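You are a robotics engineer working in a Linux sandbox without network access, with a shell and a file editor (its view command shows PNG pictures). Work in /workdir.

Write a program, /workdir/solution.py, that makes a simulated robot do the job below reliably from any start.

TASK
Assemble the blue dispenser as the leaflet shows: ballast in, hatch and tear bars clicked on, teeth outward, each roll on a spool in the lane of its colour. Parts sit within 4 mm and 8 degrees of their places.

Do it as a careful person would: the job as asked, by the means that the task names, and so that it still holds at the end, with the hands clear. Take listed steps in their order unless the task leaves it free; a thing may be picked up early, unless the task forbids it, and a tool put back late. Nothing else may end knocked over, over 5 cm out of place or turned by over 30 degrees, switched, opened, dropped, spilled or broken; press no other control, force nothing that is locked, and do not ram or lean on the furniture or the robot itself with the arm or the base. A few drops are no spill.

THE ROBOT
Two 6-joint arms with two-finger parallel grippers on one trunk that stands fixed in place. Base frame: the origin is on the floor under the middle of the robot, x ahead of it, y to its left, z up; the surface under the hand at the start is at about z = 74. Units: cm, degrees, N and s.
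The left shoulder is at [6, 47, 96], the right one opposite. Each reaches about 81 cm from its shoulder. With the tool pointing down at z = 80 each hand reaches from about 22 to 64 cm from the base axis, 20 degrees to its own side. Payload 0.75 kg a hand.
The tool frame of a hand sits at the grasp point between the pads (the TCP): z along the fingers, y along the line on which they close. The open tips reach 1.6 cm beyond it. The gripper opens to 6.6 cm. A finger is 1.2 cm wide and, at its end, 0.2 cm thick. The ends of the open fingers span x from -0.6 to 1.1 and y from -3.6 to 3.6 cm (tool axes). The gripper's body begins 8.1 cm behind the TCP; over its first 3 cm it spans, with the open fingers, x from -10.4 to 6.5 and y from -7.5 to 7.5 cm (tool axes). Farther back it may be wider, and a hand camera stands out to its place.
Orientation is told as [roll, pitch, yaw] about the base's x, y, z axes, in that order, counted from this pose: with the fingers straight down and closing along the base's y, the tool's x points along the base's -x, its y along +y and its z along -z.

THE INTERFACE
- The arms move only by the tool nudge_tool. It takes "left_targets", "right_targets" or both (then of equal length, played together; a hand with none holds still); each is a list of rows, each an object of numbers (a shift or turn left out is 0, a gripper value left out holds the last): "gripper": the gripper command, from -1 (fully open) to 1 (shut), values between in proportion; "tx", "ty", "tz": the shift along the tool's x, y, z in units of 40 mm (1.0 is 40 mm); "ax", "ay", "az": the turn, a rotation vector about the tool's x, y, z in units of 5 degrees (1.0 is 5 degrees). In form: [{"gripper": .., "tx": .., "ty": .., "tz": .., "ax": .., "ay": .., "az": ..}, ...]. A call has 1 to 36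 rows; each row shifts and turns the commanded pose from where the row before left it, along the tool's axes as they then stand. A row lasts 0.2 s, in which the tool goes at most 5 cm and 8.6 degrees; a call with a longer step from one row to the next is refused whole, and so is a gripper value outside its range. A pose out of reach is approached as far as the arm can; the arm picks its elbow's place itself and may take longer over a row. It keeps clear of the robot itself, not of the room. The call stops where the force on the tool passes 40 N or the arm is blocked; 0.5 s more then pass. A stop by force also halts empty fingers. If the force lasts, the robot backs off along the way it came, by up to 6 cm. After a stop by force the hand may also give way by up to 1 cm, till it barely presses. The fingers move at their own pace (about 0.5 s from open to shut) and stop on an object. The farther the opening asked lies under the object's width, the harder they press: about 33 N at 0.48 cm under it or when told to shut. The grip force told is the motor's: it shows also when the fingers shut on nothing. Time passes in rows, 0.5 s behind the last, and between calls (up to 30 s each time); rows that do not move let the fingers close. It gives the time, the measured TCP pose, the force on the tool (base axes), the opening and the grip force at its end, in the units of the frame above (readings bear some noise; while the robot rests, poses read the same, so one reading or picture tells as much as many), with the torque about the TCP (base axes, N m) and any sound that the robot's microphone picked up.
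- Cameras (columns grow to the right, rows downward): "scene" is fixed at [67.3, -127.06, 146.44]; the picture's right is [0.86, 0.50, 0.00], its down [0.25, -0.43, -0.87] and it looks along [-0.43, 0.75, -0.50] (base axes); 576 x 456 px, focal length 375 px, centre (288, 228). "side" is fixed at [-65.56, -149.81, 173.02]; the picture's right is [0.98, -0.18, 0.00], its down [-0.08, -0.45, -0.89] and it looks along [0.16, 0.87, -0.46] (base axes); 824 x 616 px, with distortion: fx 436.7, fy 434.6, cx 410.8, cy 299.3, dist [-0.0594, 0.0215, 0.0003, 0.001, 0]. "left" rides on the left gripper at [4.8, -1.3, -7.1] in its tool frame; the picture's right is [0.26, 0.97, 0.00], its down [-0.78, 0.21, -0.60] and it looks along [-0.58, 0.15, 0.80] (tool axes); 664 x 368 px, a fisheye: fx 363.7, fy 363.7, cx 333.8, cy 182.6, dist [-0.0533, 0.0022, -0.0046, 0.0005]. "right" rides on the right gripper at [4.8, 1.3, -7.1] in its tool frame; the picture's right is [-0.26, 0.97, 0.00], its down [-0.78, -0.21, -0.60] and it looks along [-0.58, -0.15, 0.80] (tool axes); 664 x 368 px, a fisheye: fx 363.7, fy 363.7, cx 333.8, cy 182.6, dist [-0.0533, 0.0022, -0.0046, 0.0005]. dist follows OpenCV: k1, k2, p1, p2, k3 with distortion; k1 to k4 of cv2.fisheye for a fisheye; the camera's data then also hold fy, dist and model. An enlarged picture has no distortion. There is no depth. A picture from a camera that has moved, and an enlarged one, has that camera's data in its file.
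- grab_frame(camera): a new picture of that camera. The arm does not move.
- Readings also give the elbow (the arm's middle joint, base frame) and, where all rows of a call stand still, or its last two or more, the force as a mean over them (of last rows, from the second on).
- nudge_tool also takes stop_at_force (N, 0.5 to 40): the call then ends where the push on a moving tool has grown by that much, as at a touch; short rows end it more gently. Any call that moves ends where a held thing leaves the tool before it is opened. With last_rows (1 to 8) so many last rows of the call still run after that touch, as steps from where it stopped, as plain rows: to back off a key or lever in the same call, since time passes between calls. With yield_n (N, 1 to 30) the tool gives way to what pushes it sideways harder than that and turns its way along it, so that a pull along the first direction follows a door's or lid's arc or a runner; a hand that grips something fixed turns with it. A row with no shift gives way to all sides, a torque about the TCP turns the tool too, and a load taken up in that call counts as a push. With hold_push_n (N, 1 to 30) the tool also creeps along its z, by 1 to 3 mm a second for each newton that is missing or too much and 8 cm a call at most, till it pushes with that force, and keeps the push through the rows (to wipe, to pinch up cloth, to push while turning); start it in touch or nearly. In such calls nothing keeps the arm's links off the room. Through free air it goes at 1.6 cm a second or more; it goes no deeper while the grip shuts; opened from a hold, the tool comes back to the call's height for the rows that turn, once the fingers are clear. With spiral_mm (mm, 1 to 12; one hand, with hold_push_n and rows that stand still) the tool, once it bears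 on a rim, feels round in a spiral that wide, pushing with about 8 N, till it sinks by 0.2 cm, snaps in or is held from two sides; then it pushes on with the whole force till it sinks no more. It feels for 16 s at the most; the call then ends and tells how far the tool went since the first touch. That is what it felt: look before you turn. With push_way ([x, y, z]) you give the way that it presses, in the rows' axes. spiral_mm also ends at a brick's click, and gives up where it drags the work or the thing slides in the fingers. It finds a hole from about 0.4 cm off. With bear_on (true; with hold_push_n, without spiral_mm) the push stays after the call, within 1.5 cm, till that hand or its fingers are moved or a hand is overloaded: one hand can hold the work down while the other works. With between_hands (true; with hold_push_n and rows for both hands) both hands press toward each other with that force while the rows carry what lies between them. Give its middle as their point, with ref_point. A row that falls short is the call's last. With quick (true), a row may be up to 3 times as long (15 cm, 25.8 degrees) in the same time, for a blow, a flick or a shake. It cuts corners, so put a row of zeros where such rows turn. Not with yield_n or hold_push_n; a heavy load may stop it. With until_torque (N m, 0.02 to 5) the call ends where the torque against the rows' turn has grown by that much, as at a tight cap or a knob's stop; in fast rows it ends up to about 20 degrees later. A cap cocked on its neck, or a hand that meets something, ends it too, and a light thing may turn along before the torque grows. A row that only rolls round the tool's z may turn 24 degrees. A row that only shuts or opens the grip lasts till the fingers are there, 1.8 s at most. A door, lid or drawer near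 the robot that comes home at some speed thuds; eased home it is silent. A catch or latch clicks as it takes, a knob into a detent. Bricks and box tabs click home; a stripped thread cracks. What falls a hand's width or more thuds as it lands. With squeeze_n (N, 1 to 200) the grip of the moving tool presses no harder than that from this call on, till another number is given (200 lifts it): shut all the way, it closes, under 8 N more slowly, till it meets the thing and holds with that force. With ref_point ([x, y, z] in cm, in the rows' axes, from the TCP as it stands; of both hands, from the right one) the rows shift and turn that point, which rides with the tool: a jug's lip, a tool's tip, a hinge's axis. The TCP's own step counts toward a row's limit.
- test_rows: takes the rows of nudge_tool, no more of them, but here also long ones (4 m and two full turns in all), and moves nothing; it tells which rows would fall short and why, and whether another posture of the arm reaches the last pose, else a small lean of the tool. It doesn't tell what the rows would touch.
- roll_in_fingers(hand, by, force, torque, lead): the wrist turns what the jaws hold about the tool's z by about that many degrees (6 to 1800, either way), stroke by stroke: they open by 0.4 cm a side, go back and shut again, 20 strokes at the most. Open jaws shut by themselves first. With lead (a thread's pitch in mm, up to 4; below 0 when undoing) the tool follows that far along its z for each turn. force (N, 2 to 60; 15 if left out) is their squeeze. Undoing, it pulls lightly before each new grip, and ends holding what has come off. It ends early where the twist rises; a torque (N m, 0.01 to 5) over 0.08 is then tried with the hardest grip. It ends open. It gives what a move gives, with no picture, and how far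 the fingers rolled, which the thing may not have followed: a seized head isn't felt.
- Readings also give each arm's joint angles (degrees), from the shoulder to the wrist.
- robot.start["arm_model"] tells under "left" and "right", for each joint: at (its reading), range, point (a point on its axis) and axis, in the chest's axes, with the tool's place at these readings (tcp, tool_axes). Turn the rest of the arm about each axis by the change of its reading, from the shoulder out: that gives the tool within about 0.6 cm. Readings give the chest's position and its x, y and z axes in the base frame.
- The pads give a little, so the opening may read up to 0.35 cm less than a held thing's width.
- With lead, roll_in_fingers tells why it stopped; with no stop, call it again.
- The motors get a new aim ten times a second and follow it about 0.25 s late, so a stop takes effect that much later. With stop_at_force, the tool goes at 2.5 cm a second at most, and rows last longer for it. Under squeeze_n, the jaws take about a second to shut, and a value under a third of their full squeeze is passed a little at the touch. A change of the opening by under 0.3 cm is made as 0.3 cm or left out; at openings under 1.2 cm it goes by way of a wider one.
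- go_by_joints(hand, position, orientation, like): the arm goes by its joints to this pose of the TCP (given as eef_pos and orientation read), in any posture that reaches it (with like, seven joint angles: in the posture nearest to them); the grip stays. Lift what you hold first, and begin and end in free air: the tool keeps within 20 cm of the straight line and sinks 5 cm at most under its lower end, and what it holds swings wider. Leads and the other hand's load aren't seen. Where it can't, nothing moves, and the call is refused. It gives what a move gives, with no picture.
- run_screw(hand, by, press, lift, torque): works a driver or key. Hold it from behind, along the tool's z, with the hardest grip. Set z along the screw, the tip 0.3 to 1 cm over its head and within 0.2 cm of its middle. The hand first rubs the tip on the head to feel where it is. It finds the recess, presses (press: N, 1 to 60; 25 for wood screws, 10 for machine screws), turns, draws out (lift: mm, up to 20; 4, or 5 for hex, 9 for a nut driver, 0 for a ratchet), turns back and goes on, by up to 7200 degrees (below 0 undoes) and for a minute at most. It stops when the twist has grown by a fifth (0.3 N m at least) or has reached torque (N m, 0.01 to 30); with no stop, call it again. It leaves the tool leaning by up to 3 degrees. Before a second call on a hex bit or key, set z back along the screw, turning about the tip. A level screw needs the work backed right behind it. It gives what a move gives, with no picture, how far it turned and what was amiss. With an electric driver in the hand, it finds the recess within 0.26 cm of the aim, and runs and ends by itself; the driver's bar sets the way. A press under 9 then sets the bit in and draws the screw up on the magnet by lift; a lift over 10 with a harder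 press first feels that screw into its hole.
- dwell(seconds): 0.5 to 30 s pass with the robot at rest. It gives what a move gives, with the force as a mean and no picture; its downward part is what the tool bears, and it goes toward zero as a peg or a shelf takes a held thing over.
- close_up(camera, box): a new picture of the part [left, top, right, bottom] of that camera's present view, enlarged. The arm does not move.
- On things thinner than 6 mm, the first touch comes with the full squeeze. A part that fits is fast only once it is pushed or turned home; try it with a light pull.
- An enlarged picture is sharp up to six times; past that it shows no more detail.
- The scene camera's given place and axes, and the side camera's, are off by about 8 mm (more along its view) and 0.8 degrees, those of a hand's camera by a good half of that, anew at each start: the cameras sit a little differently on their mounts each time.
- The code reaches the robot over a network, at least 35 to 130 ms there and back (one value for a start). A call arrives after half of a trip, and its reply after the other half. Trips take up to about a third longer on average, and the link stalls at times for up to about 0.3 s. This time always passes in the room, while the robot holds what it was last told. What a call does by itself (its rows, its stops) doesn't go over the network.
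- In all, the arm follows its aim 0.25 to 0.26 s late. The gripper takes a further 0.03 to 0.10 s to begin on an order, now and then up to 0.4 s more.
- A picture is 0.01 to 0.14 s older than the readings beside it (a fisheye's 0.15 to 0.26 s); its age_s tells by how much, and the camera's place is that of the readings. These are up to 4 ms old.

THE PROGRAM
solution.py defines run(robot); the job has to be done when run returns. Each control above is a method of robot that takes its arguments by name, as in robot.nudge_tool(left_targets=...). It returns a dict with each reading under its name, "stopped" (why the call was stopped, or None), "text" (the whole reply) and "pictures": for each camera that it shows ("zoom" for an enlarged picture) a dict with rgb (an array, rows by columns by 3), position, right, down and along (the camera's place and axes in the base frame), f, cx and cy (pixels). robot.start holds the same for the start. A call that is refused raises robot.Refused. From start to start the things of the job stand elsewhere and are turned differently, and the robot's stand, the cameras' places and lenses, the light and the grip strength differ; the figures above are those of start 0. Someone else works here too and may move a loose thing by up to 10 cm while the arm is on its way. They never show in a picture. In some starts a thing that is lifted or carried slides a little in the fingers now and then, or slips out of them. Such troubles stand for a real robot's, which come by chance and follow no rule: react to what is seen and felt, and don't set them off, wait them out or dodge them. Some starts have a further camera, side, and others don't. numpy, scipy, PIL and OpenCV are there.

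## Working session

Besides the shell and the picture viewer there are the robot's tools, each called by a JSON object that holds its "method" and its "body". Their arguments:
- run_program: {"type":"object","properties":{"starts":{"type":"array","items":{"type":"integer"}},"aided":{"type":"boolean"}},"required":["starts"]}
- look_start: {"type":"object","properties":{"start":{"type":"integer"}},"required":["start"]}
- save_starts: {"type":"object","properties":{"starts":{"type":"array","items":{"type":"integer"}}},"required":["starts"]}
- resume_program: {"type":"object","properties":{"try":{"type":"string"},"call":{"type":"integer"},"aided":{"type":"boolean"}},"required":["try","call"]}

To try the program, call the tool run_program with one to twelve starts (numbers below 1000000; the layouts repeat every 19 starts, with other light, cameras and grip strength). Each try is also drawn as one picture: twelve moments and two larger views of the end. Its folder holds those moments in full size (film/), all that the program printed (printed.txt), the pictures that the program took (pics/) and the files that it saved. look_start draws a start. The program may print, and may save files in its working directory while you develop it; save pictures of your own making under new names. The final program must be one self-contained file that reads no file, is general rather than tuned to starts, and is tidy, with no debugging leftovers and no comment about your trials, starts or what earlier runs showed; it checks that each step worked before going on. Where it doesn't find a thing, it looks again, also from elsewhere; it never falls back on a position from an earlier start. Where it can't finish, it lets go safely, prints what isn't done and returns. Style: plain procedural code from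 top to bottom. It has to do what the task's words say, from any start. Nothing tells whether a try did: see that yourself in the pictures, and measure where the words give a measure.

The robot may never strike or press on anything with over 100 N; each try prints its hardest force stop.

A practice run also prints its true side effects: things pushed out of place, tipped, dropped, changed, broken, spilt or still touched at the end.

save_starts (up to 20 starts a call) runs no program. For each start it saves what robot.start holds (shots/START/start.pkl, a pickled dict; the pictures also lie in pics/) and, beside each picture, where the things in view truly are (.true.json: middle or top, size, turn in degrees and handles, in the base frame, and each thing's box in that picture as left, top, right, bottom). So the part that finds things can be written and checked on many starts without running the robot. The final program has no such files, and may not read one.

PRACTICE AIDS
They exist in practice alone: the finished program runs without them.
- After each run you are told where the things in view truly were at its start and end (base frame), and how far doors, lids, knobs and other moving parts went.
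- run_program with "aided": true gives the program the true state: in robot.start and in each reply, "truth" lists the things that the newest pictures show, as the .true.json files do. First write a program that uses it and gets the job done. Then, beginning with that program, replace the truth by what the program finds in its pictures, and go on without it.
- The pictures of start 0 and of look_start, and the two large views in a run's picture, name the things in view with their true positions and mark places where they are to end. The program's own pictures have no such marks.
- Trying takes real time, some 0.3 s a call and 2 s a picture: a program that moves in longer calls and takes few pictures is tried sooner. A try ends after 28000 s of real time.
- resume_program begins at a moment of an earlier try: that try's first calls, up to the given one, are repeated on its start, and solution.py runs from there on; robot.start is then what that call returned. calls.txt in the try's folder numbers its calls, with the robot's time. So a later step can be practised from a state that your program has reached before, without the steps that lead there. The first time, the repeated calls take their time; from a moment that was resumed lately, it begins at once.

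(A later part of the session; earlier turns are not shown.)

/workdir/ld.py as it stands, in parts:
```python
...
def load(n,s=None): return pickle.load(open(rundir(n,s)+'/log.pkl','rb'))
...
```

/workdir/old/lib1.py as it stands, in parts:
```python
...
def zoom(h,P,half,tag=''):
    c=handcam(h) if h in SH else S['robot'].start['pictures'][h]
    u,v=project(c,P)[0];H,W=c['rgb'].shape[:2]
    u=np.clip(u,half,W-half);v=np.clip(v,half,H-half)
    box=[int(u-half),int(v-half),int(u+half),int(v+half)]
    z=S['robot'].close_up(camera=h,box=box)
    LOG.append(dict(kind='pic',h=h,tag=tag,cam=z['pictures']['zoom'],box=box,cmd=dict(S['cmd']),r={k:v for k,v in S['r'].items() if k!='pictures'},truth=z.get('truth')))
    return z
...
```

```bash
cd /workdir && cmp solution.py old/solution_046.py; python3 - <<'EOF'
import json,glob,os
fs=sorted(glob.glob('/workdir/runs/046_start137/pics/*.json'), key=lambda f:int(os.path.basename(f).split('_')[0]))
for a,b,c,d,e in zip(fs,fs[1:],fs[2:],fs[3:],fs[4:]):
    if 'zoom' in a and 'zoom' in b and all('zoom' not in x for x in (c,d,e)):
        print([ (os.path.basename(x)[:-5], json.load(open(x))['position']) for x in (a,b,c)])
EOF
```

```text
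[('042_zoom', [41.12, -0.2, 98.72]), ('045_zoom', [45.73, -5.93, 99.86]), ('049_left', [33.84, 32.02, 113.62])]
[('088_zoom', [38.61, -1.56, 107.33]), ('091_zoom', [32.64, -22.28, 85.04]), ('102_left', [32.2, 33.46, 113.23])]
[('375_zoom', [28.86, -3.84, 83.32]), ('384_zoom', [29.17, -4.25, 85.13]), ('388_left', [35.79, 33.48, 113.68])]
[('496_zoom', [40.42, -11.83, 107.37]), ('505_zoom', [39.94, -9.96, 103.97]), ('512_left', [30.43, 33.08, 113.51])]
[('659_zoom', [50.48, -6.9, 104.69]), ('686_zoom', [50.64, -6.59, 96.69]), ('690_left', [31.63, 31.82, 113.79])]
[('777_zoom', [49.23, 12.67, 104.04]), ('779_zoom', [42.22, 0.92, 99.19]), ('781_left', [34.59, 31.35, 114.67])]
[('862_zoom', [31.43, -1.82, 104.05]), ('864_zoom', [41.61, 0.51, 98.99]), ('866_left', [32.63, 29.77, 114.16])]
[('956_zoom', [44.98, 1.83, 97.59]), ('958_zoom', [33.45, -3.84, 100.64]), ('960_left', [36.32, 29.64, 113.96])]
[('1036_zoom', [42.74, 0.17, 98.99]), ('1038_zoom', [31.33, -2.19, 99.82]), ('1040_left', [34.85, 29.71, 114.49])]
```

View /workdir/runs/046_start137/film.png

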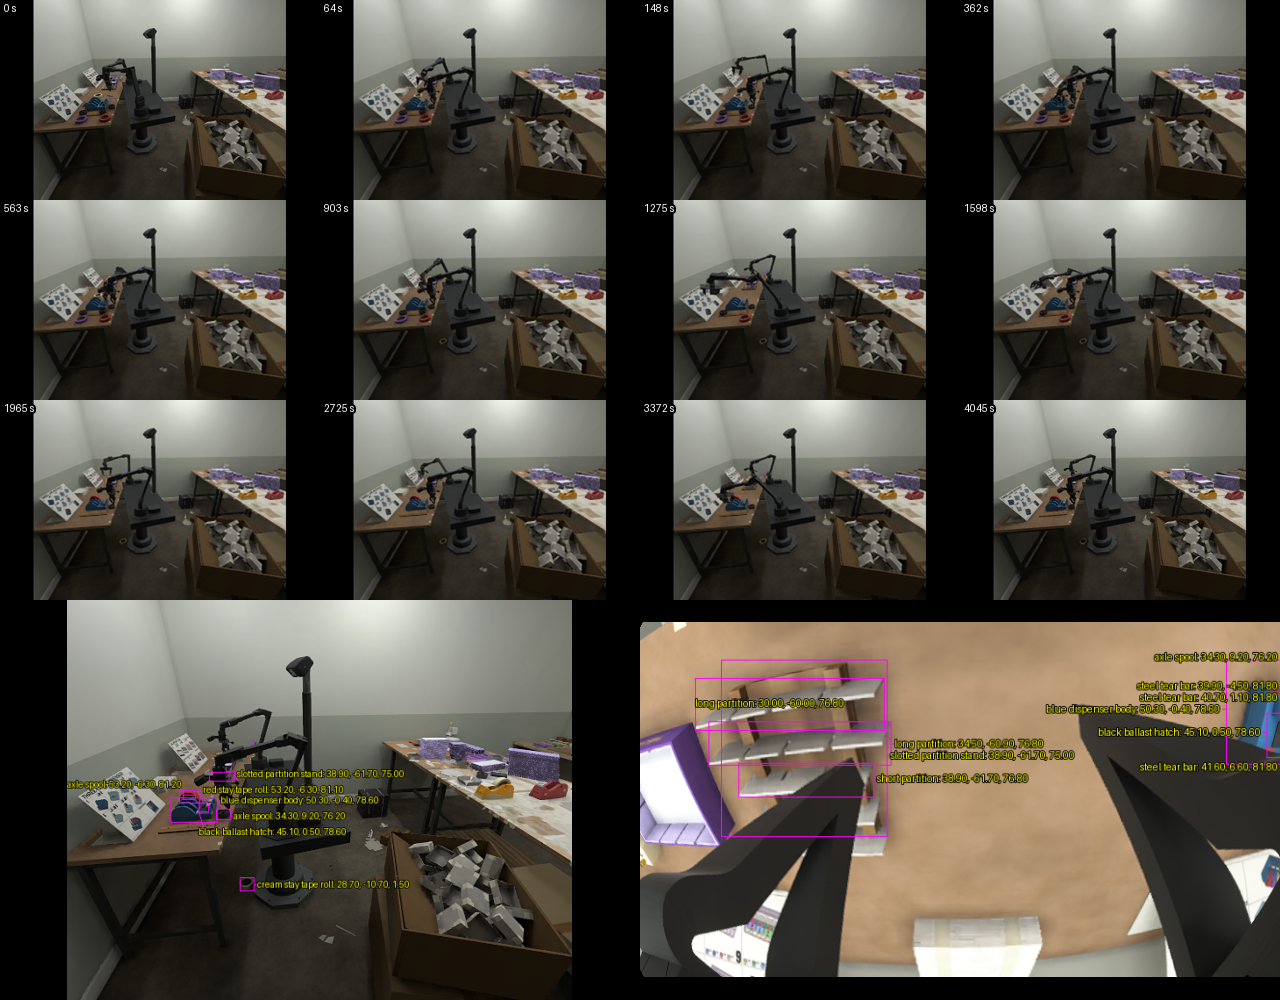

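```bash
cd /workdir && ls runs/046_start137/pics/3[5-8]*.png | xargs -n1 basename | tr '\n' ' '; python3 mont.py runs/046_start137 "pics/37*.png" 384 496 505 -c 3 -s 430; python3 - <<'EOF'
import json,glob
for f in sorted(glob.glob('/workdir/runs/046_start137/pics/3[678]*zoom.json'))+glob.glob('/workdir/runs/046_start137/pics/505*.json'):
    d=json.load(open(f)); print(f[-13:], d.get('position'), d.get('along'))
EOF
grep -h "slipped" runs/0[34]*/printed.txt | sort | uniq -c; grep -l "slipped" runs/0[2-4]*/printed.txt | while read f; do echo $f $(grep slipped $f | awk '{print $5}'); done
```

```text
351_zoom.png 355_zoom.png 363_zoom.png 366_zoom.png 375_zoom.png 384_zoom.png 388_left.png 363_zoom.json [47.36, -29.01, 88.25] [0.2127, -0.5946, -0.7755]
366_zoom.json [38.56, -16.3, 87.26] [-0.024, 0.5758, -0.8173]
375_zoom.json [28.86, -3.84, 83.32] [0.0539, -0.8668, -0.4958]
384_zoom.json [29.17, -4.25, 85.13] [0.0544, -0.8727, -0.4851]
505_zoom.json [39.94, -9.96, 103.97] [-0.0479, 0.8709, -0.489]
      5 Looking again, as the ballast slipped out of the fingers.
      5 Looking again, as the bar slipped out of the fingers.
      2 Looking again, as the reel slipped out of the fingers.
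     11 Looking again, as the roll slipped out of the fingers.
      1 Looking again, as the spool slipped out of the fingers.
runs/020_start0/printed.txt ballast
runs/020_start3/printed.txt roll
runs/025_start15/printed.txt roll
runs/027_start21/printed.txt bar reel
runs/027_start22/printed.txt hatch reel
runs/027_start23/printed.txt ballast
runs/027_start25/printed.txt bar reel
runs/027_start26/printed.txt bar reel
runs/027_start27/printed.txt hatch
runs/027_start28/printed.txt ballast
runs/027_start29/printed.txt bar reel
runs/027_start31/printed.txt roll
runs/027_start32/printed.txt bar reel
runs/027_start33/printed.txt reel
runs/032_start45/printed.txt bar bar roll roll
runs/033_start58/printed.txt ballast
runs/033_start60/printed.txt roll
runs/034_start89/printed.txt roll
runs/035_start101/printed.txt roll
runs/035_start102/printed.txt spool
runs/035_start106/printed.txt bar
runs/036_start118/printed.txt ballast
runs/036_start119/printed.txt roll
runs/036_start122/printed.txt ballast roll roll
runs/039_start127/printed.txt bar
runs/039_start128/printed.txt reel
runs/039_start131/printed.txt roll
runs/044_start69/printed.txt bar
runs/046_start137/printed.txt ballast roll reel
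runs/046_start142/printed.txt ballast
runs/046_start143/printed.txt roll
```

View /workdir/v/a.png

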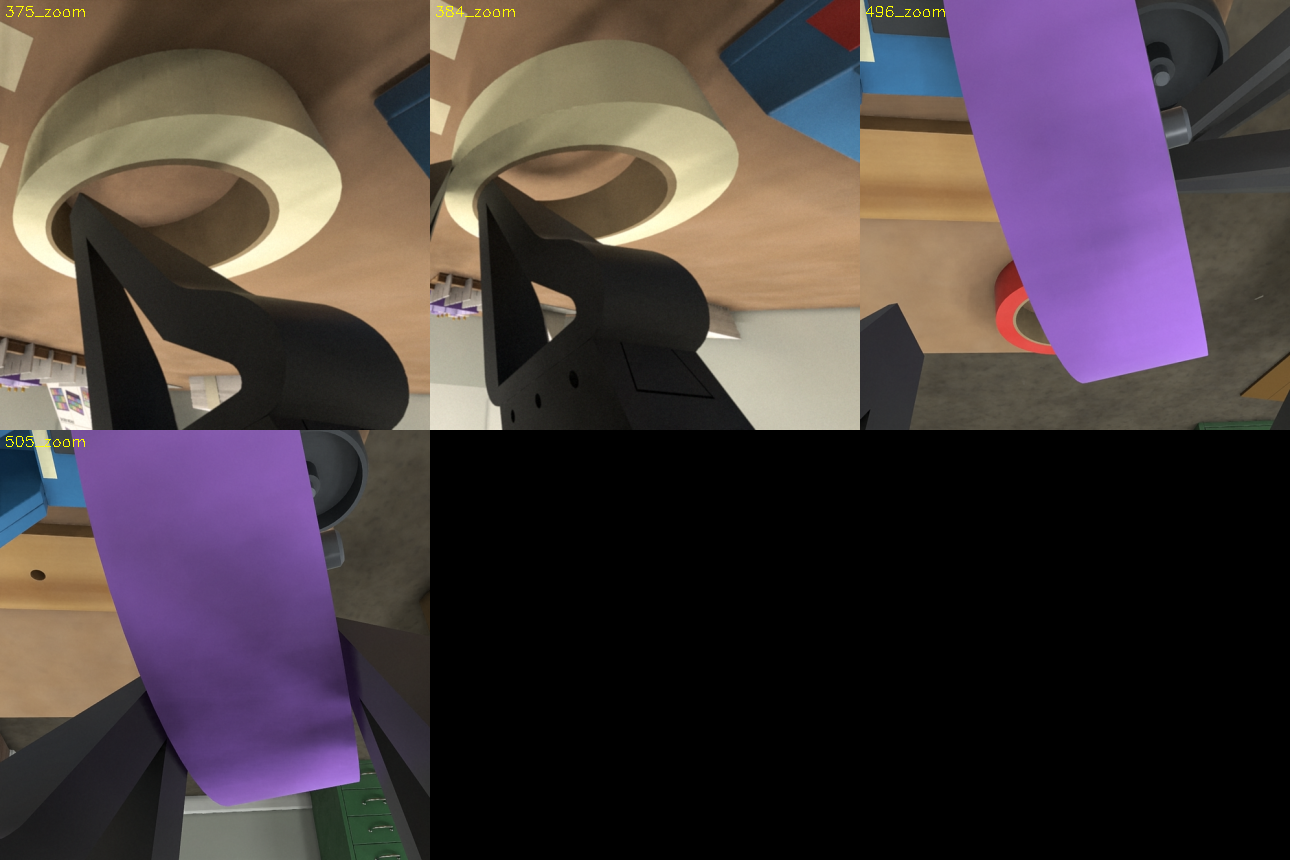

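```bash
cd /workdir && cmp solution.py old/solution_046.py && python3 meas.py <<'EOF'
136; 46.9 -9.1 -78; 49.4 -2.9 81.2 12; 50.6 -8.5 81.2 -168; 51.7 -13.6 81.2 12; 49.4 -2.9 81.1 -168; 50.6 -8.5 81.1 -168; 51.7 -13.6 81.0 -168; 41.7 -10.2 76.4 102; 37.4 -11.2 81.8 -78; 36.2 -5.7 81.8 -78; 38.6 -16.6 81.8 -78; 41.7 -10.2 78.5 -78
138; 52.3 -20.3 104; 48.6 -21.2 81.2 13; 50.0 -26.6 81.2 -166; 47.2 -15.6 81.2 -166; 50.0 -26.6 81.1 14; 48.6 -21.2 81.0 -167; 47.2 -15.7 81.0 -166; 57.5 -18.9 76.4 104; 61.7 -18.0 81.8 104; 60.4 -12.6 81.8 104; 63.0 -23.4 81.8 104; 57.5 -19.0 78.5 -76
139; 56.5 -14.0 -66; 57.6 -7.2 81.2 25; 59.8 -12.2 81.2 25; 62.2 -17.3 81.2 -156; 57.6 -7.2 81.0 -155; 59.8 -12.2 81.0 25; 62.2 -17.3 81.1 24; 51.5 -16.2 76.4 -66; 45.3 -12.9 81.8 -66; 50.0 -23.1 81.8 -66; 47.6 -18.0 81.8 -65; 51.6 -16.2 78.5 115
140; 53.2 4.9 -88; 57.1 -0.6 81.2 -178; 56.8 10.7 81.2 -178; 57.0 4.8 81.2 2; 56.8 10.8 81.1 -178; 56.9 4.8 81.1 2; 57.1 -0.7 81.0 2; 47.8 4.8 76.4 92; 43.5 4.6 81.8 -88; 43.3 10.2 81.8 -88; 43.6 -1.0 81.8 -88; 47.8 4.8 78.5 -88
141; 38.5 -7.9 -99; 43.1 -3.0 81.2 -9; 41.4 -14.1 81.2 -9; 42.3 -8.3 81.2 171; 43.1 -3.0 81.0 -9; 42.3 -8.3 81.0 171; 41.4 -14.1 81.1 -9; 33.3 -7.1 76.4 81; 28.9 -6.5 81.8 -98; 29.7 -1.0 81.8 -99; 28.1 -12.0 81.8 -98; 33.2 -7.1 78.5 -99
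142; 42.9 -0.2 -83; 45.9 6.0 81.2 7; 46.6 0.4 81.2 -172; 47.3 -5.1 81.2 7; 45.9 5.9 81.0 7; 46.6 0.4 81.1 7; 47.3 -5.1 81.1 7; 37.6 -0.8 76.4 -83; 32.5 4.1 81.8 -82; 34.0 -7.0 81.8 -82; 33.3 -1.4 81.8 -83; 37.6 -0.9 78.5 97
143; 53.4 0.3 3; 47.6 3.8 81.2 -87; 58.7 4.4 81.2 -87; 53.3 4.1 81.2 93; 47.6 3.8 81.1 93; 53.3 4.0 81.0 93; 58.7 4.5 81.0 -87; 53.7 -5.0 76.4 -177; 59.5 -9.1 81.8 3; 53.9 -9.4 81.8 3; 48.3 -9.7 81.8 3; 53.7 -5.0 78.5 3
144; 42.4 -6.1 87; 38.3 -11.3 81.2 -3; 38.7 -5.8 81.2 -4; 39.0 -0.2 81.2 -2; 38.3 -11.3 81.1 -3; 38.7 -5.8 81.0 -4; 39.1 -0.2 81.1 178; 47.7 -6.3 76.4 -93; 52.1 -6.7 81.8 87; 51.8 -12.3 81.8 87; 52.5 -1.1 81.8 87; 47.8 -6.4 78.5 87
145; 49.9 -14.9 -101; 54.6 -10.2 81.2 -11; 52.5 -21.3 81.2 -11; 53.5 -15.6 81.2 170; 54.6 -10.2 81.1 169; 53.6 -15.6 81.0 -12; 52.5 -21.2 81.1 169; 44.6 -13.8 76.4 80; 40.3 -13.1 81.8 -100; 41.3 -7.6 81.8 -101; 39.3 -18.6 81.8 -101; 44.6 -13.9 78.5 -101
146; 47.5 -0.8 -11; 42.7 4.1 81.2 -101; 48.2 3.0 81.2 79; 53.7 1.9 81.2 -101; 42.7 4.0 81.1 -101; 48.2 3.0 81.1 79; 53.8 1.8 81.0 79; 46.5 -6.1 76.4 169; 40.1 -9.2 81.8 -11; 51.1 -11.4 81.8 -11; 45.6 -10.3 81.8 -11; 46.5 -6.0 78.5 -11
147; 52.3 7.1 -66; 53.5 13.5 81.2 24; 55.7 8.8 81.2 -156; 58.0 3.6 81.2 -155; 53.5 13.5 81.0 -156; 55.7 8.8 81.0 24; 57.9 3.6 81.0 25; 47.5 4.8 76.4 -65; 41.1 8.2 81.8 -66; 43.4 3.1 81.8 -66; 45.7 -2.0 81.8 -66; 47.4 4.9 78.5 -65
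EOF
```

```text
136 worst 2.2 mm (roll), 0 deg (spool)
138 worst 1.9 mm (spool), 1 deg (spool)
139 worst 3.1 mm (roll), 1 deg (spool)
140 worst 2.4 mm (roll), 0 deg (spool)
141 worst 2.2 mm (roll), 1 deg (bar)
142 worst 2.1 mm (roll), 1 deg (spool)
143 worst 1.9 mm (roll), 0 deg (spool)
144 worst 2.1 mm (roll), 1 deg (spool)
145 worst 1.8 mm (spool), 1 deg (spool)
146 worst 1.3 mm (spool), 0 deg (spool)
147 worst 2.7 mm (roll), 1 deg (spool)
```

{"method": "run_program", "body": {"starts": [148,149,150,151,152,153,154]}}

```text
start 148: the program ran to its end; ended at 1075 s after 514 calls; force stops 0; side effects: none; picture: runs/047_start148/film.png
truly, at the start (base frame, cm): blue dispenser body middle [42.1, -10.0, 78.6], turned 176.0 degrees; axle spool middle [52.0, 20.3, 76.2], turned 5.0 degrees; cream stay tape roll middle [65.8, -39.1, 75.5], turned 20.0 degrees; axle spool middle [49.2, 6.3, 76.7], turned 89.0 degrees; purple stay tape roll middle [67.3, 23.3, 75.5], turned 44.0 degrees; axle spool middle [59.2, 6.1, 76.7], turned 89.0 degrees; red stay tape roll middle [37.9, 21.9, 75.5], turned 18.0 degrees; iron ballast weight middle [48.5, -53.4, 75.0], turned 86.0 degrees; steel tear bar middle [52.4, -30.5, 74.5], turned -133.0 degrees; steel tear bar middle [35.1, -25.6, 74.5], turned 142.0 degrees; steel tear bar middle [43.5, -44.4, 74.5], turned 175.0 degrees; black ballast hatch middle [58.8, -11.3, 74.9], turned -25.0 degrees; spool board middle [49.2, 6.3, 74.6], turned -91.0 degrees
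truly, at the end (base frame, cm): blue dispenser body middle [42.1, -10.0, 78.6], turned 176.0 degrees; axle spool middle [36.2, -13.3, 81.2], turned -95.0 degrees; cream stay tape roll middle [47.3, -14.2, 81.1], turned 86.0 degrees; axle spool middle [47.3, -14.2, 81.2], turned 86.0 degrees; purple stay tape roll middle [41.8, -13.6, 81.1], turned -94.0 degrees; axle spool middle [41.8, -13.7, 81.2], turned 86.0 degrees; red stay tape roll middle [36.2, -13.3, 81.0], turned -95.0 degrees; iron ballast weight middle [42.5, -4.7, 76.4], turned -4.0 degrees; steel tear bar middle [48.5, -0.7, 81.8], turned 176.0 degrees; steel tear bar middle [37.3, 0.1, 81.8], turned 175.0 degrees; steel tear bar middle [42.9, -0.3, 81.8], turned 176.0 degrees; black ballast hatch middle [42.5, -4.7, 78.5], turned -4.0 degrees; long partition middle [38.8, -71.8, 76.8], turned -91.0 degrees; long partition middle [43.3, -71.9, 76.8], turned -91.0 degrees; short partition middle [47.8, -72.0, 76.8], turned -91.0 degrees; slotted partition stand middle [47.8, -72.0, 75.0], turned -91.0 degrees

start 149: the program ran to its end; ended at 1015 s after 457 calls; force stops 0; side effects: none; picture: runs/047_start149/film.png
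truly, at the start (base frame, cm): blue dispenser body middle [42.3, -4.4, 78.6], turned -103.0 degrees; axle spool middle [37.9, 13.4, 76.7], turned 76.0 degrees; cream stay tape roll middle [61.4, -29.6, 75.5], turned -78.0 degrees; axle spool middle [47.6, 11.1, 76.7], turned 76.0 degrees; purple stay tape roll middle [64.5, 23.2, 75.5], turned -81.0 degrees; axle spool middle [57.3, 8.7, 76.7], turned 76.0 degrees; red stay tape roll middle [38.8, 28.1, 75.5], turned 159.0 degrees; iron ballast weight middle [31.0, -23.2, 75.0], turned 75.0 degrees; steel tear bar middle [35.6, -35.4, 74.5], turned -147.0 degrees; steel tear bar middle [41.8, -29.5, 74.5], turned -166.0 degrees; steel tear bar middle [28.3, -38.8, 74.5], turned -173.0 degrees; black ballast hatch middle [46.9, -22.3, 74.9], turned -33.0 degrees; spool board middle [47.6, 11.1, 74.6], turned -104.0 degrees
truly, at the end (base frame, cm): blue dispenser body middle [42.2, -4.5, 78.6], turned -102.0 degrees; axle spool middle [47.1, 0.1, 81.2], turned 168.0 degrees; cream stay tape roll middle [47.1, 0.1, 81.1], turned 168.0 degrees; axle spool middle [45.9, -5.3, 81.2], turned 168.0 degrees; purple stay tape roll middle [45.9, -5.3, 81.1], turned -12.0 degrees; axle spool middle [44.7, -10.9, 81.2], turned -12.0 degrees; red stay tape roll middle [44.7, -10.9, 81.0], turned 168.0 degrees; iron ballast weight middle [37.0, -3.4, 76.4], turned 78.0 degrees; steel tear bar middle [31.5, -7.9, 81.8], turned -102.0 degrees; steel tear bar middle [33.9, 3.1, 81.8], turned -102.0 degrees; steel tear bar middle [32.7, -2.4, 81.8], turned -102.0 degrees; black ballast hatch middle [37.0, -3.3, 78.5], turned 78.0 degrees; long partition middle [27.6, -64.0, 76.8], turned -100.0 degrees; long partition middle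 [32.0, -64.8, 76.8], turned -100.0 degrees; short partition middle [36.4, -65.6, 76.8], turned -100.0 degrees; slotted partition stand middle [36.4, -65.6, 75.0], turned -100.0 degrees
Looking again, as the bar is not where it was.

start 150: the program ran to its end; ended at 1228 s after 563 calls; force stops 0; side effects: none; picture: runs/047_start150/film.png
truly, at the start (base frame, cm): blue dispenser body middle [44.4, -8.2, 78.6], turned 67.0 degrees; axle spool middle [34.3, 14.1, 76.7], turned 90.0 degrees; cream stay tape roll middle [34.6, -39.5, 75.5], turned 87.0 degrees; axle spool middle [44.3, 14.2, 76.7], turned 90.0 degrees; purple stay tape roll middle [60.9, 27.6, 75.5], turned 112.0 degrees; axle spool middle [54.3, 14.2, 76.7], turned 90.0 degrees; red stay tape roll middle [42.4, 29.7, 75.5], turned -128.0 degrees; iron ballast weight middle [69.4, -28.9, 75.0], turned -36.0 degrees; steel tear bar middle [39.1, -25.7, 74.5], turned 39.0 degrees; steel tear bar middle [52.3, -33.4, 74.5], turned 162.0 degrees; steel tear bar middle [44.2, -39.8, 74.5], turned -169.0 degrees; black ballast hatch middle [63.8, 7.0, 74.9], turned -115.0 degrees; spool board middle [44.3, 14.2, 74.6], turned -90.0 degrees
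truly, at the end (base frame, cm): blue dispenser body middle [44.4, -8.2, 78.6], turned 66.0 degrees; axle spool middle [38.7, -11.7, 81.2], turned -24.0 degrees; cream stay tape roll middle [38.7, -11.7, 81.1], turned 156.0 degrees; axle spool middle [40.9, -6.8, 81.2], turned -24.0 degrees; purple stay tape roll middle [40.9, -6.8, 81.0], turned -24.0 degrees; axle spool middle [43.2, -1.7, 81.2], turned -24.0 degrees; red stay tape roll middle [43.2, -1.7, 81.0], turned -24.0 degrees; iron ballast weight middle [49.3, -10.4, 76.4], turned -114.0 degrees; steel tear bar middle [51.1, -17.2, 81.8], turned 66.0 degrees; steel tear bar middle [55.6, -7.0, 81.8], turned 67.0 degrees; steel tear bar middle [53.3, -12.1, 81.8], turned 67.0 degrees; black ballast hatch middle [49.3, -10.4, 78.5], turned -114.0 degrees; long partition middle [38.0, -63.9, 76.8], turned -92.0 degrees; long partition middle [42.5, -64.1, 76.8], turned -92.0 degrees; short partition middle [47.0, -64.3, 76.8], turned -92.0 degrees; slotted partition stand middle [47.0, -64.3, 75.0], turned -92.0 degrees

start 151: the program ran to its end; ended at 2385 s after 793 calls; force stops 1, the hardest at 41 N; side effects: none; picture: runs/047_start151/film.png
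truly, at the start (base frame, cm): blue dispenser body middle [41.9, 2.3, 78.6], turned -99.0 degrees; axle spool middle [36.4, 20.0, 76.7], turned 87.0 degrees; cream stay tape roll middle [54.5, -30.5, 75.5], turned -63.0 degrees; axle spool middle [46.4, 19.5, 76.7], turned 87.0 degrees; purple stay tape roll middle [62.3, 33.4, 75.5], turned -39.0 degrees; axle spool middle [56.4, 19.0, 76.7], turned 87.0 degrees; red stay tape roll middle [34.2, 33.2, 75.5], turned -58.0 degrees; iron ballast weight middle [26.4, -22.9, 75.0], turned -70.0 degrees; steel tear bar middle [29.7, -11.9, 74.5], turned 96.0 degrees; steel tear bar middle [33.8, -38.1, 74.5], turned 82.0 degrees; steel tear bar middle [35.4, -26.8, 74.5], turned 106.0 degrees; black ballast hatch middle [56.4, -15.9, 74.9], turned -148.0 degrees; spool board middle [46.4, 19.5, 74.6], turned -93.0 degrees
truly, at the end (base frame, cm): blue dispenser body middle [41.9, 2.3, 78.6], turned -99.0 degrees; axle spool middle [45.6, 1.6, 81.2], turned 171.0 degrees; cream stay tape roll middle [46.6, 7.2, 81.1], turned -9.0 degrees; axle spool middle [44.8, -4.0, 81.2], turned 171.0 degrees; purple stay tape roll middle [45.6, 1.6, 81.1], turned 171.0 degrees; axle spool middle [46.6, 7.2, 81.2], turned 171.0 degrees; red stay tape roll middle [44.8, -4.0, 81.1], turned 171.0 degrees; iron ballast weight middle [36.7, 3.2, 76.4], turned -99.0 degrees; steel tear bar middle [31.4, -1.7, 81.8], turned -99.0 degrees; steel tear bar middle [32.3, 3.9, 81.8], turned -99.0 degrees; steel tear bar middle [33.2, 9.4, 81.8], turned -99.0 degrees; black ballast hatch middle [36.6, 3.2, 78.5], turned -99.0 degrees; long partition middle [34.9, -59.7, 76.8], turned -91.0 degrees; long partition middle [39.4, -59.8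, 76.8], turned -91.0 degrees; short partition middle [43.9, -59.8, 76.8], turned -91.0 degrees; slotted partition stand middle [43.9, -59.8, 75.0], turned -91.0 degrees
Looking again, as the roll slipped out of the fingers.
Looking again, as the reel slipped out of the fingers.
Looking again, as no roll is in sight.

start 152: the program ran to its end; ended at 1105 s after 508 calls; force stops 0; side effects: none; picture: runs/047_start152/film.png
truly, at the start (base frame, cm): blue dispenser body middle [48.7, 1.8, 78.6], turned -70.0 degrees; axle spool middle [38.2, 17.6, 76.7], turned 97.0 degrees; cream stay tape roll middle [70.7, -33.5, 75.5], turned 12.0 degrees; axle spool middle [50.8, 33.2, 76.2], turned -39.0 degrees; purple stay tape roll middle [65.6, 34.3, 75.5], turned -18.0 degrees; axle spool middle [58.1, 20.0, 76.7], turned 97.0 degrees; red stay tape roll middle [30.2, 27.9, 75.5], turned 94.0 degrees; iron ballast weight middle [56.1, -29.0, 75.0], turned 65.0 degrees; steel tear bar middle [37.4, -25.6, 74.5], turned 122.0 degrees; steel tear bar middle [41.0, -14.9, 74.5], turned 68.0 degrees; steel tear bar middle [55.4, -17.5, 74.5], turned 159.0 degrees; black ballast hatch middle [65.8, -18.3, 74.9], turned 50.0 degrees; spool board middle [48.2, 18.8, 74.6], turned -83.0 degrees
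truly, at the end (base frame, cm): blue dispenser body middle [48.5, 1.7, 78.6], turned -70.0 degrees; axle spool middle [50.2, 8.3, 81.2], turned -160.0 degrees; cream stay tape roll middle [50.2, 8.2, 81.1], turned -160.0 degrees; axle spool middle [53.9, -2.3, 81.2], turned 20.0 degrees; purple stay tape roll middle [52.0, 3.1, 81.0], turned -161.0 degrees; axle spool middle [52.1, 3.1, 81.2], turned 20.0 degrees; red stay tape roll middle [53.9, -2.3, 81.0], turned 20.0 degrees; iron ballast weight middle [43.4, -0.2, 76.4], turned 110.0 degrees; steel tear bar middle [41.2, -6.9, 81.8], turned -71.0 degrees; steel tear bar middle [37.5, 3.7, 81.8], turned -70.0 degrees; steel tear bar middle [39.4, -1.6, 81.8], turned -70.0 degrees; black ballast hatch middle [43.5, -0.1, 78.5], turned 110.0 degrees; long partition middle [50.4, -60.9, 76.8], turned -82.0 degrees; spool board middle [47.6, 18.9, 74.6], turned -83.0 degrees; long partition middle [54.9, -60.2, 76.8], turned -82.0 degrees; short partition middle [59.3, -59.5, 76.8], turned -82.0 degrees

start 153: the program ran to its end; ended at 1262 s after 589 calls; force stops 0; side effects: none; picture: runs/047_start153/film.png
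truly, at the start (base frame, cm): blue dispenser body middle [52.6, -4.6, 78.6], turned -119.0 degrees; axle spool middle [32.7, 3.2, 76.2], turned -172.0 degrees; cream stay tape roll middle [49.4, -38.4, 75.5], turned -5.0 degrees; axle spool middle [55.6, 23.0, 76.2], turned 55.0 degrees; purple stay tape roll middle [71.2, 22.4, 75.5], turned 4.0 degrees; axle spool middle [59.0, 11.5, 76.7], turned 80.0 degrees; red stay tape roll middle [37.2, 28.4, 75.5], turned 44.0 degrees; iron ballast weight middle [53.0, -23.8, 75.0], turned 34.0 degrees; steel tear bar middle [27.2, -10.5, 74.5], turned 9.0 degrees; steel tear bar middle [60.3, -34.3, 74.5], turned -85.0 degrees; steel tear bar middle [41.0, -20.8, 74.5], turned -143.0 degrees; black ballast hatch middle [31.0, -38.7, 74.9], turned -51.0 degrees; spool board middle [49.1, 13.2, 74.6], turned -100.0 degrees
truly, at the end (base frame, cm): blue dispenser body middle [52.3, -4.8, 78.6], turned -117.0 degrees; axle spool middle [53.1, -11.5, 81.2], turned 154.0 degrees; cream stay tape roll middle [58.2, -1.7, 81.1], turned 153.0 degrees; axle spool middle [55.6, -6.7, 81.2], turned -27.0 degrees; purple stay tape roll middle [55.6, -6.7, 81.1], turned -27.0 degrees; axle spool middle [58.2, -1.7, 81.2], turned -27.0 degrees; red stay tape roll middle [53.1, -11.6, 81.1], turned -26.0 degrees; iron ballast weight middle [47.7, -2.3, 76.4], turned 63.0 degrees; steel tear bar middle [41.1, -5.4, 81.8], turned -117.0 degrees; steel tear bar middle [46.2, 4.6, 81.8], turned -117.0 degrees; steel tear bar middle [43.6, -0.4, 81.8], turned -116.0 degrees; black ballast hatch middle [47.5, -2.4, 78.5], turned -117.0 degrees; long partition middle [27.2, -62.5, 76.8], turned -100.0 degrees; long partition middle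 [31.7, -63.2, 76.8], turned -100.0 degrees; short partition middle [36.1, -64.0, 76.8], turned -100.0 degrees; slotted partition stand middle [36.1, -64.0, 75.0], turned -100.0 degrees

start 154: the program ran to its end; ended at 1022 s after 461 calls; force stops 0; side effects: none; picture: runs/047_start154/film.png
truly, at the start (base frame, cm): blue dispenser body middle [50.1, -2.2, 78.6], turned -97.0 degrees; axle spool middle [45.2, 15.3, 76.7], turned 89.0 degrees; cream stay tape roll middle [73.4, -35.3, 75.5], turned -127.0 degrees; axle spool middle [55.2, 15.0, 76.7], turned 89.0 degrees; purple stay tape roll middle [56.6, 27.5, 75.5], turned 81.0 degrees; axle spool middle [65.2, 14.8, 76.7], turned 89.0 degrees; red stay tape roll middle [40.2, 29.2, 75.5], turned 120.0 degrees; iron ballast weight middle [59.1, -20.6, 75.0], turned -99.0 degrees; steel tear bar middle [50.2, -18.9, 74.5], turned 128.0 degrees; steel tear bar middle [52.0, -31.3, 74.5], turned 127.0 degrees; steel tear bar middle [48.1, -43.7, 74.5], turned 169.0 degrees; black ballast hatch middle [41.0, -22.1, 74.9], turned 101.0 degrees; spool board middle [55.2, 15.0, 74.6], turned -91.0 degrees
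truly, at the end (base frame, cm): blue dispenser body middle [50.0, -2.3, 78.6], turned -97.0 degrees; axle spool middle [54.4, 3.0, 81.2], turned 173.0 degrees; cream stay tape roll middle [54.3, 3.1, 81.0], turned -7.0 degrees; axle spool middle [53.7, -2.8, 81.2], turned 174.0 degrees; purple stay tape roll middle [53.7, -2.8, 81.0], turned 174.0 degrees; axle spool middle [53.1, -8.2, 81.2], turned 173.0 degrees; red stay tape roll middle [53.1, -8.1, 81.1], turned -7.0 degrees; iron ballast weight middle [44.7, -1.6, 76.4], turned -97.0 degrees; steel tear bar middle [40.3, -1.1, 81.8], turned -97.0 degrees; steel tear bar middle [41.0, 4.4, 81.8], turned -97.0 degrees; steel tear bar middle [39.7, -6.7, 81.8], turned -97.0 degrees; black ballast hatch middle [44.7, -1.6, 78.5], turned 83.0 degrees; long partition middle [44.0, -64.0, 76.8], turned -91.0 degrees; long partition middle [48.5, -64.0, 76.8], turned -91.0 degrees; short partition middle [53.0, -64.1, 76.8], turned -91.0 degrees; slotted partition stand middle [53.0, -64.1, 75.0], turned -91.0 degrees
```

```bash
cd /workdir && cmp solution.py old/solution_046.py && echo same && python3 -m py_compile solution.py && wc -l solution.py && grep -nE "open\(|pickle|imread|imwrite|truth|np\.save|np\.load" solution.py; echo ---; cat meas.py; echo ---; ls; ls -d */*04[67]* 2>/dev/null
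```

```text
same
2193 solution.py
---
import numpy as np, sys
# per line: start; body x y yaw; 3 spools x y z yaw; cream, purple, red x y z yaw; ballast; 3 bars; hatch
LANES = (-5.61, 0, 5.61)
for line in sys.stdin:
    if not line.strip(): continue
    parts = [np.array(p.split(), float) for p in line.split(';')]
    n, (bx, by, yaw) = int(parts[0][0]), parts[1]
    c, s = np.cos(np.radians(yaw)), np.sin(np.radians(yaw))
    def local(p): d = p[:2] - (bx, by); return np.array([c * d[0] + s * d[1], -s * d[0] + c * d[1], p[2]])
    def ang(p, off, mod): return abs((p[3] - yaw - off + mod / 2) % mod - mod / 2)
    out = []
    for p in parts[2:5]: out.append(('spool', min(np.linalg.norm(local(p) - (x, 3.77, 81.2)) for x in LANES), ang(p, 90, 180)))
    for p, x in zip(parts[5:8], LANES): out.append(('roll', np.linalg.norm(local(p) - (x, 3.77, 81.07)), ang(p, 90, 180)))
    out.append(('ballast', np.linalg.norm(local(parts[8]) - (0, -5.36, 76.4)), ang(parts[8], 0, 180)))
    for p in parts[9:12]: out.append(('bar', min(np.linalg.norm(local(p) - (x, -9.75, 81.8)) for x in LANES), ang(p, 0, 360)))
    out.append(('hatch', np.linalg.norm(local(parts[12]) - (0, -5.36, 78.5)), ang(parts[12], 0, 180)))
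    d, a = max(out, key=lambda o: o[1]), max(out, key=lambda o: o[2])
    print(n, 'worst %.1f mm (%s), %.0f deg (%s)' % (10 * d[1], d[0], a[2], a[0]))
---
__pycache__
b0.txt
b1.txt
bi.py
bo.py
build.sh
bw.py
carry.pkl
cf.py
chk.py
ck.py
cp.py
cr.py
cy.py
cy2.py
dev.py
e.py
e1.txt
e2.txt
exp.py
fake.py
fc.py
fc0.pkl
fc1.pkl
inj.py
insp.pkl
lay.py
lay2.py
ld.py
lg.py
meas.py
mkb.py
mkcp.py
mont.py
o1.txt
o2.txt
off1.py
off2.py
old
os.py
pfit.py
ph.py
pics
pk.pkl
pk.py
pv.py
pw.py
rl.py
rt.py
runs
shots
solution.py
src
start0
sub.py
t.py
t3.py
t5.py
t6.py
t7.py
t8.py
t9.py
tc.py
tf.py
th.py
tr.sh
ts.py
ts2.py
ts3.py
ts4.py
ts5.py
v
x.py
x3.py
x4.py
x6.py
xa.py
old/solution_046.py
old/src_046
runs/046_start136
runs/046_start137
runs/046_start138
runs/046_start139
runs/046_start140
runs/046_start141
runs/046_start142
runs/046_start143
runs/046_start144
runs/046_start145
runs/046_start146
runs/046_start147
runs/047_start148
runs/047_start149
runs/047_start150
runs/047_start151
runs/047_start152
runs/047_start153
runs/047_start154
```

```bash
cd /workdir && ls runs/047_start148 runs | tail -30; for d in runs/046_start137 runs/047_start*; do echo "== $d"; tail -8 $d/printed.txt; done; grep -rl "ballast" runs/047_start148 --include=* -I | head
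```

```text
045_start77
045_start88
045_start95
046_start136
046_start137
046_start138
046_start139
046_start140
046_start141
046_start142
046_start143
046_start144
046_start145
046_start146
046_start147
047_start148
047_start149
047_start150
047_start151
047_start152
047_start153
047_start154

runs/047_start148:
calls.txt
film
film.png
pics
printed.txt
solution.py
== runs/046_start137
Looking again, as the reel slipped out of the fingers.
Looking again, as no roll is in sight.
Looking again, as no roll is in sight.
Looking again, as no roll is in sight.
Looking again, as no roll is in sight.
Looking again, as no roll is in sight.
Looking again, as no roll is in sight.
Stopped, as a step failed again and again. Not done: the roll of lane 1, the roll of lane 2.
== runs/047_start148
== runs/047_start149
Looking again, as the bar is not where it was.
== runs/047_start150
== runs/047_start151
Looking again, as the roll slipped out of the fingers.
Looking again, as the reel slipped out of the fingers.
Looking again, as no roll is in sight.
== runs/047_start152
== runs/047_start153
== runs/047_start154
runs/047_start148/solution.py
```

```bash
cd /workdir && ls runs/047_start148/film; ls runs/047_start148/pics | tail -5; python3 -c "
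from PIL import Image
print(Image.open('runs/047_start148/film.png').size)"; tail -3 runs/047_start148/calls.txt | cut -c1-300; for d in runs/046_start136 runs/046_start147 runs/047_start148 runs/047_start154; do stat -c '%y %n' $d/solution.py $d/film.png; done
```

```text
00_0s.png
01_34s.png
02_93s.png
03_119s.png
04_184s.png
05_269s.png
06_351s.png
07_445s.png
08_562s.png
09_698s.png
10_914s.png
11_1075s.png
537_zoom.png
541_zoom.json
541_zoom.png
559_zoom.json
559_zoom.png
(1280, 1000)
512 1067.8 s nudge_tool
513 1067.9 s close_up
514 1074.7 s nudge_tool
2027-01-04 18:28:31.898042971 +0000 runs/046_start136/solution.py
1970-01-01 00:00:00.000000000 +0000 runs/046_start136/film.png
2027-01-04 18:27:14.809726640 +0000 runs/046_start147/solution.py
1970-01-01 00:00:00.000000000 +0000 runs/046_start147/film.png
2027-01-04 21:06:33.171057667 +0000 runs/047_start148/solution.py
1970-01-01 00:00:00.000000000 +0000 runs/047_start148/film.png
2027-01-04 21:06:00.640110233 +0000 runs/047_start154/solution.py
1970-01-01 00:00:00.000000000 +0000 runs/047_start154/film.png
```

View /workdir/runs/047_start148/film.png

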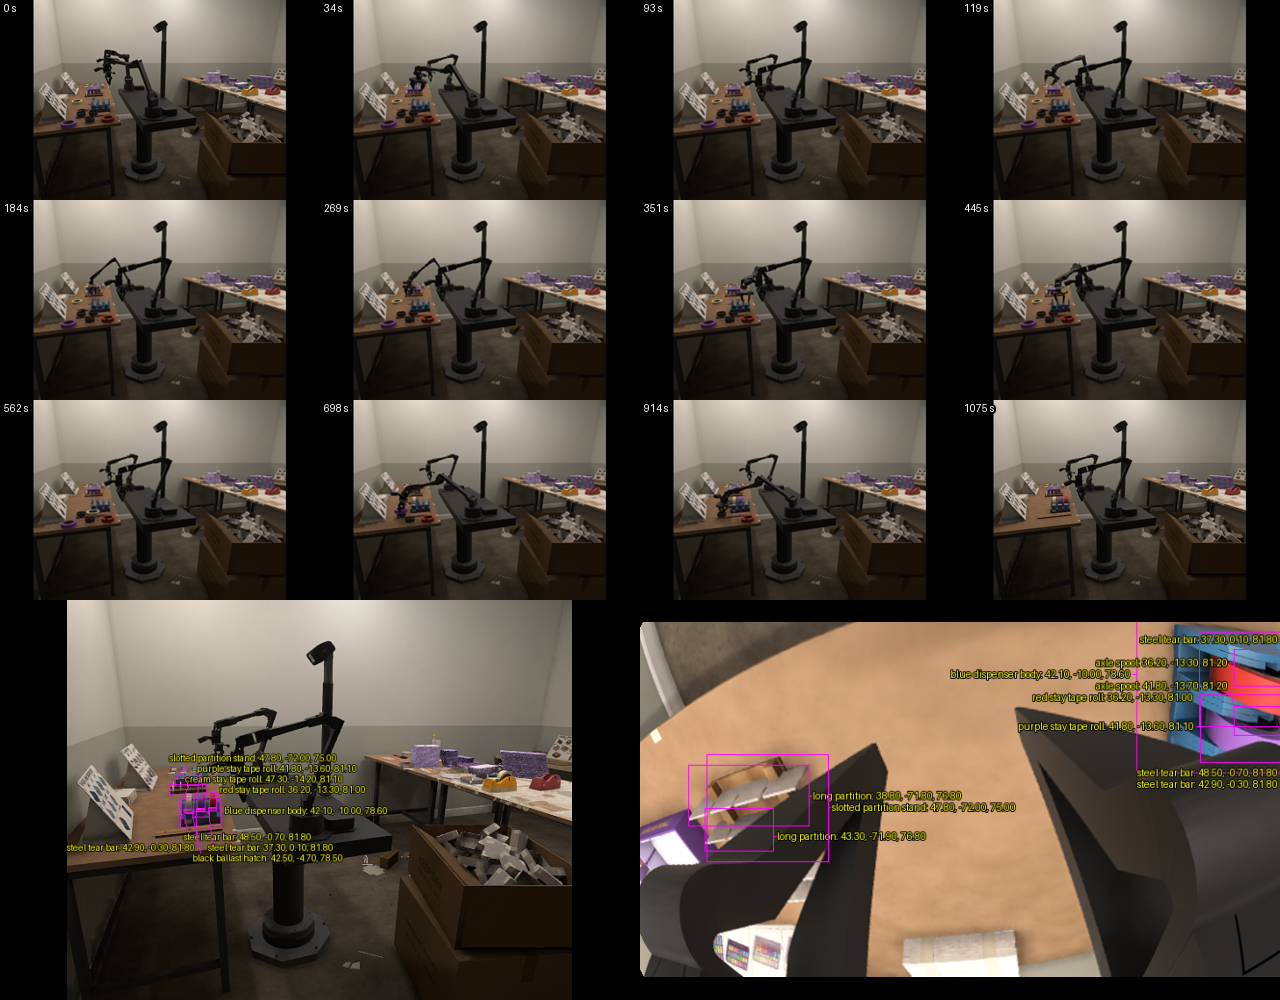

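```bash
cd /workdir && python3 -c "
from PIL import Image
for k,pair in enumerate([(149,150),(151,152),(153,154)]):
    out=Image.new('RGB',(1920,1200))
    for i,s in enumerate(pair):
        im=Image.open(f'runs/047_start{s}/film.png').convert('RGB').crop((0,600,1280,1000)).resize((1920,600),Image.LANCZOS)
        out.paste(im,(0,600*i))
    out.save(f'v/end047_{k}.png')
"
```

```text
(no output)
```

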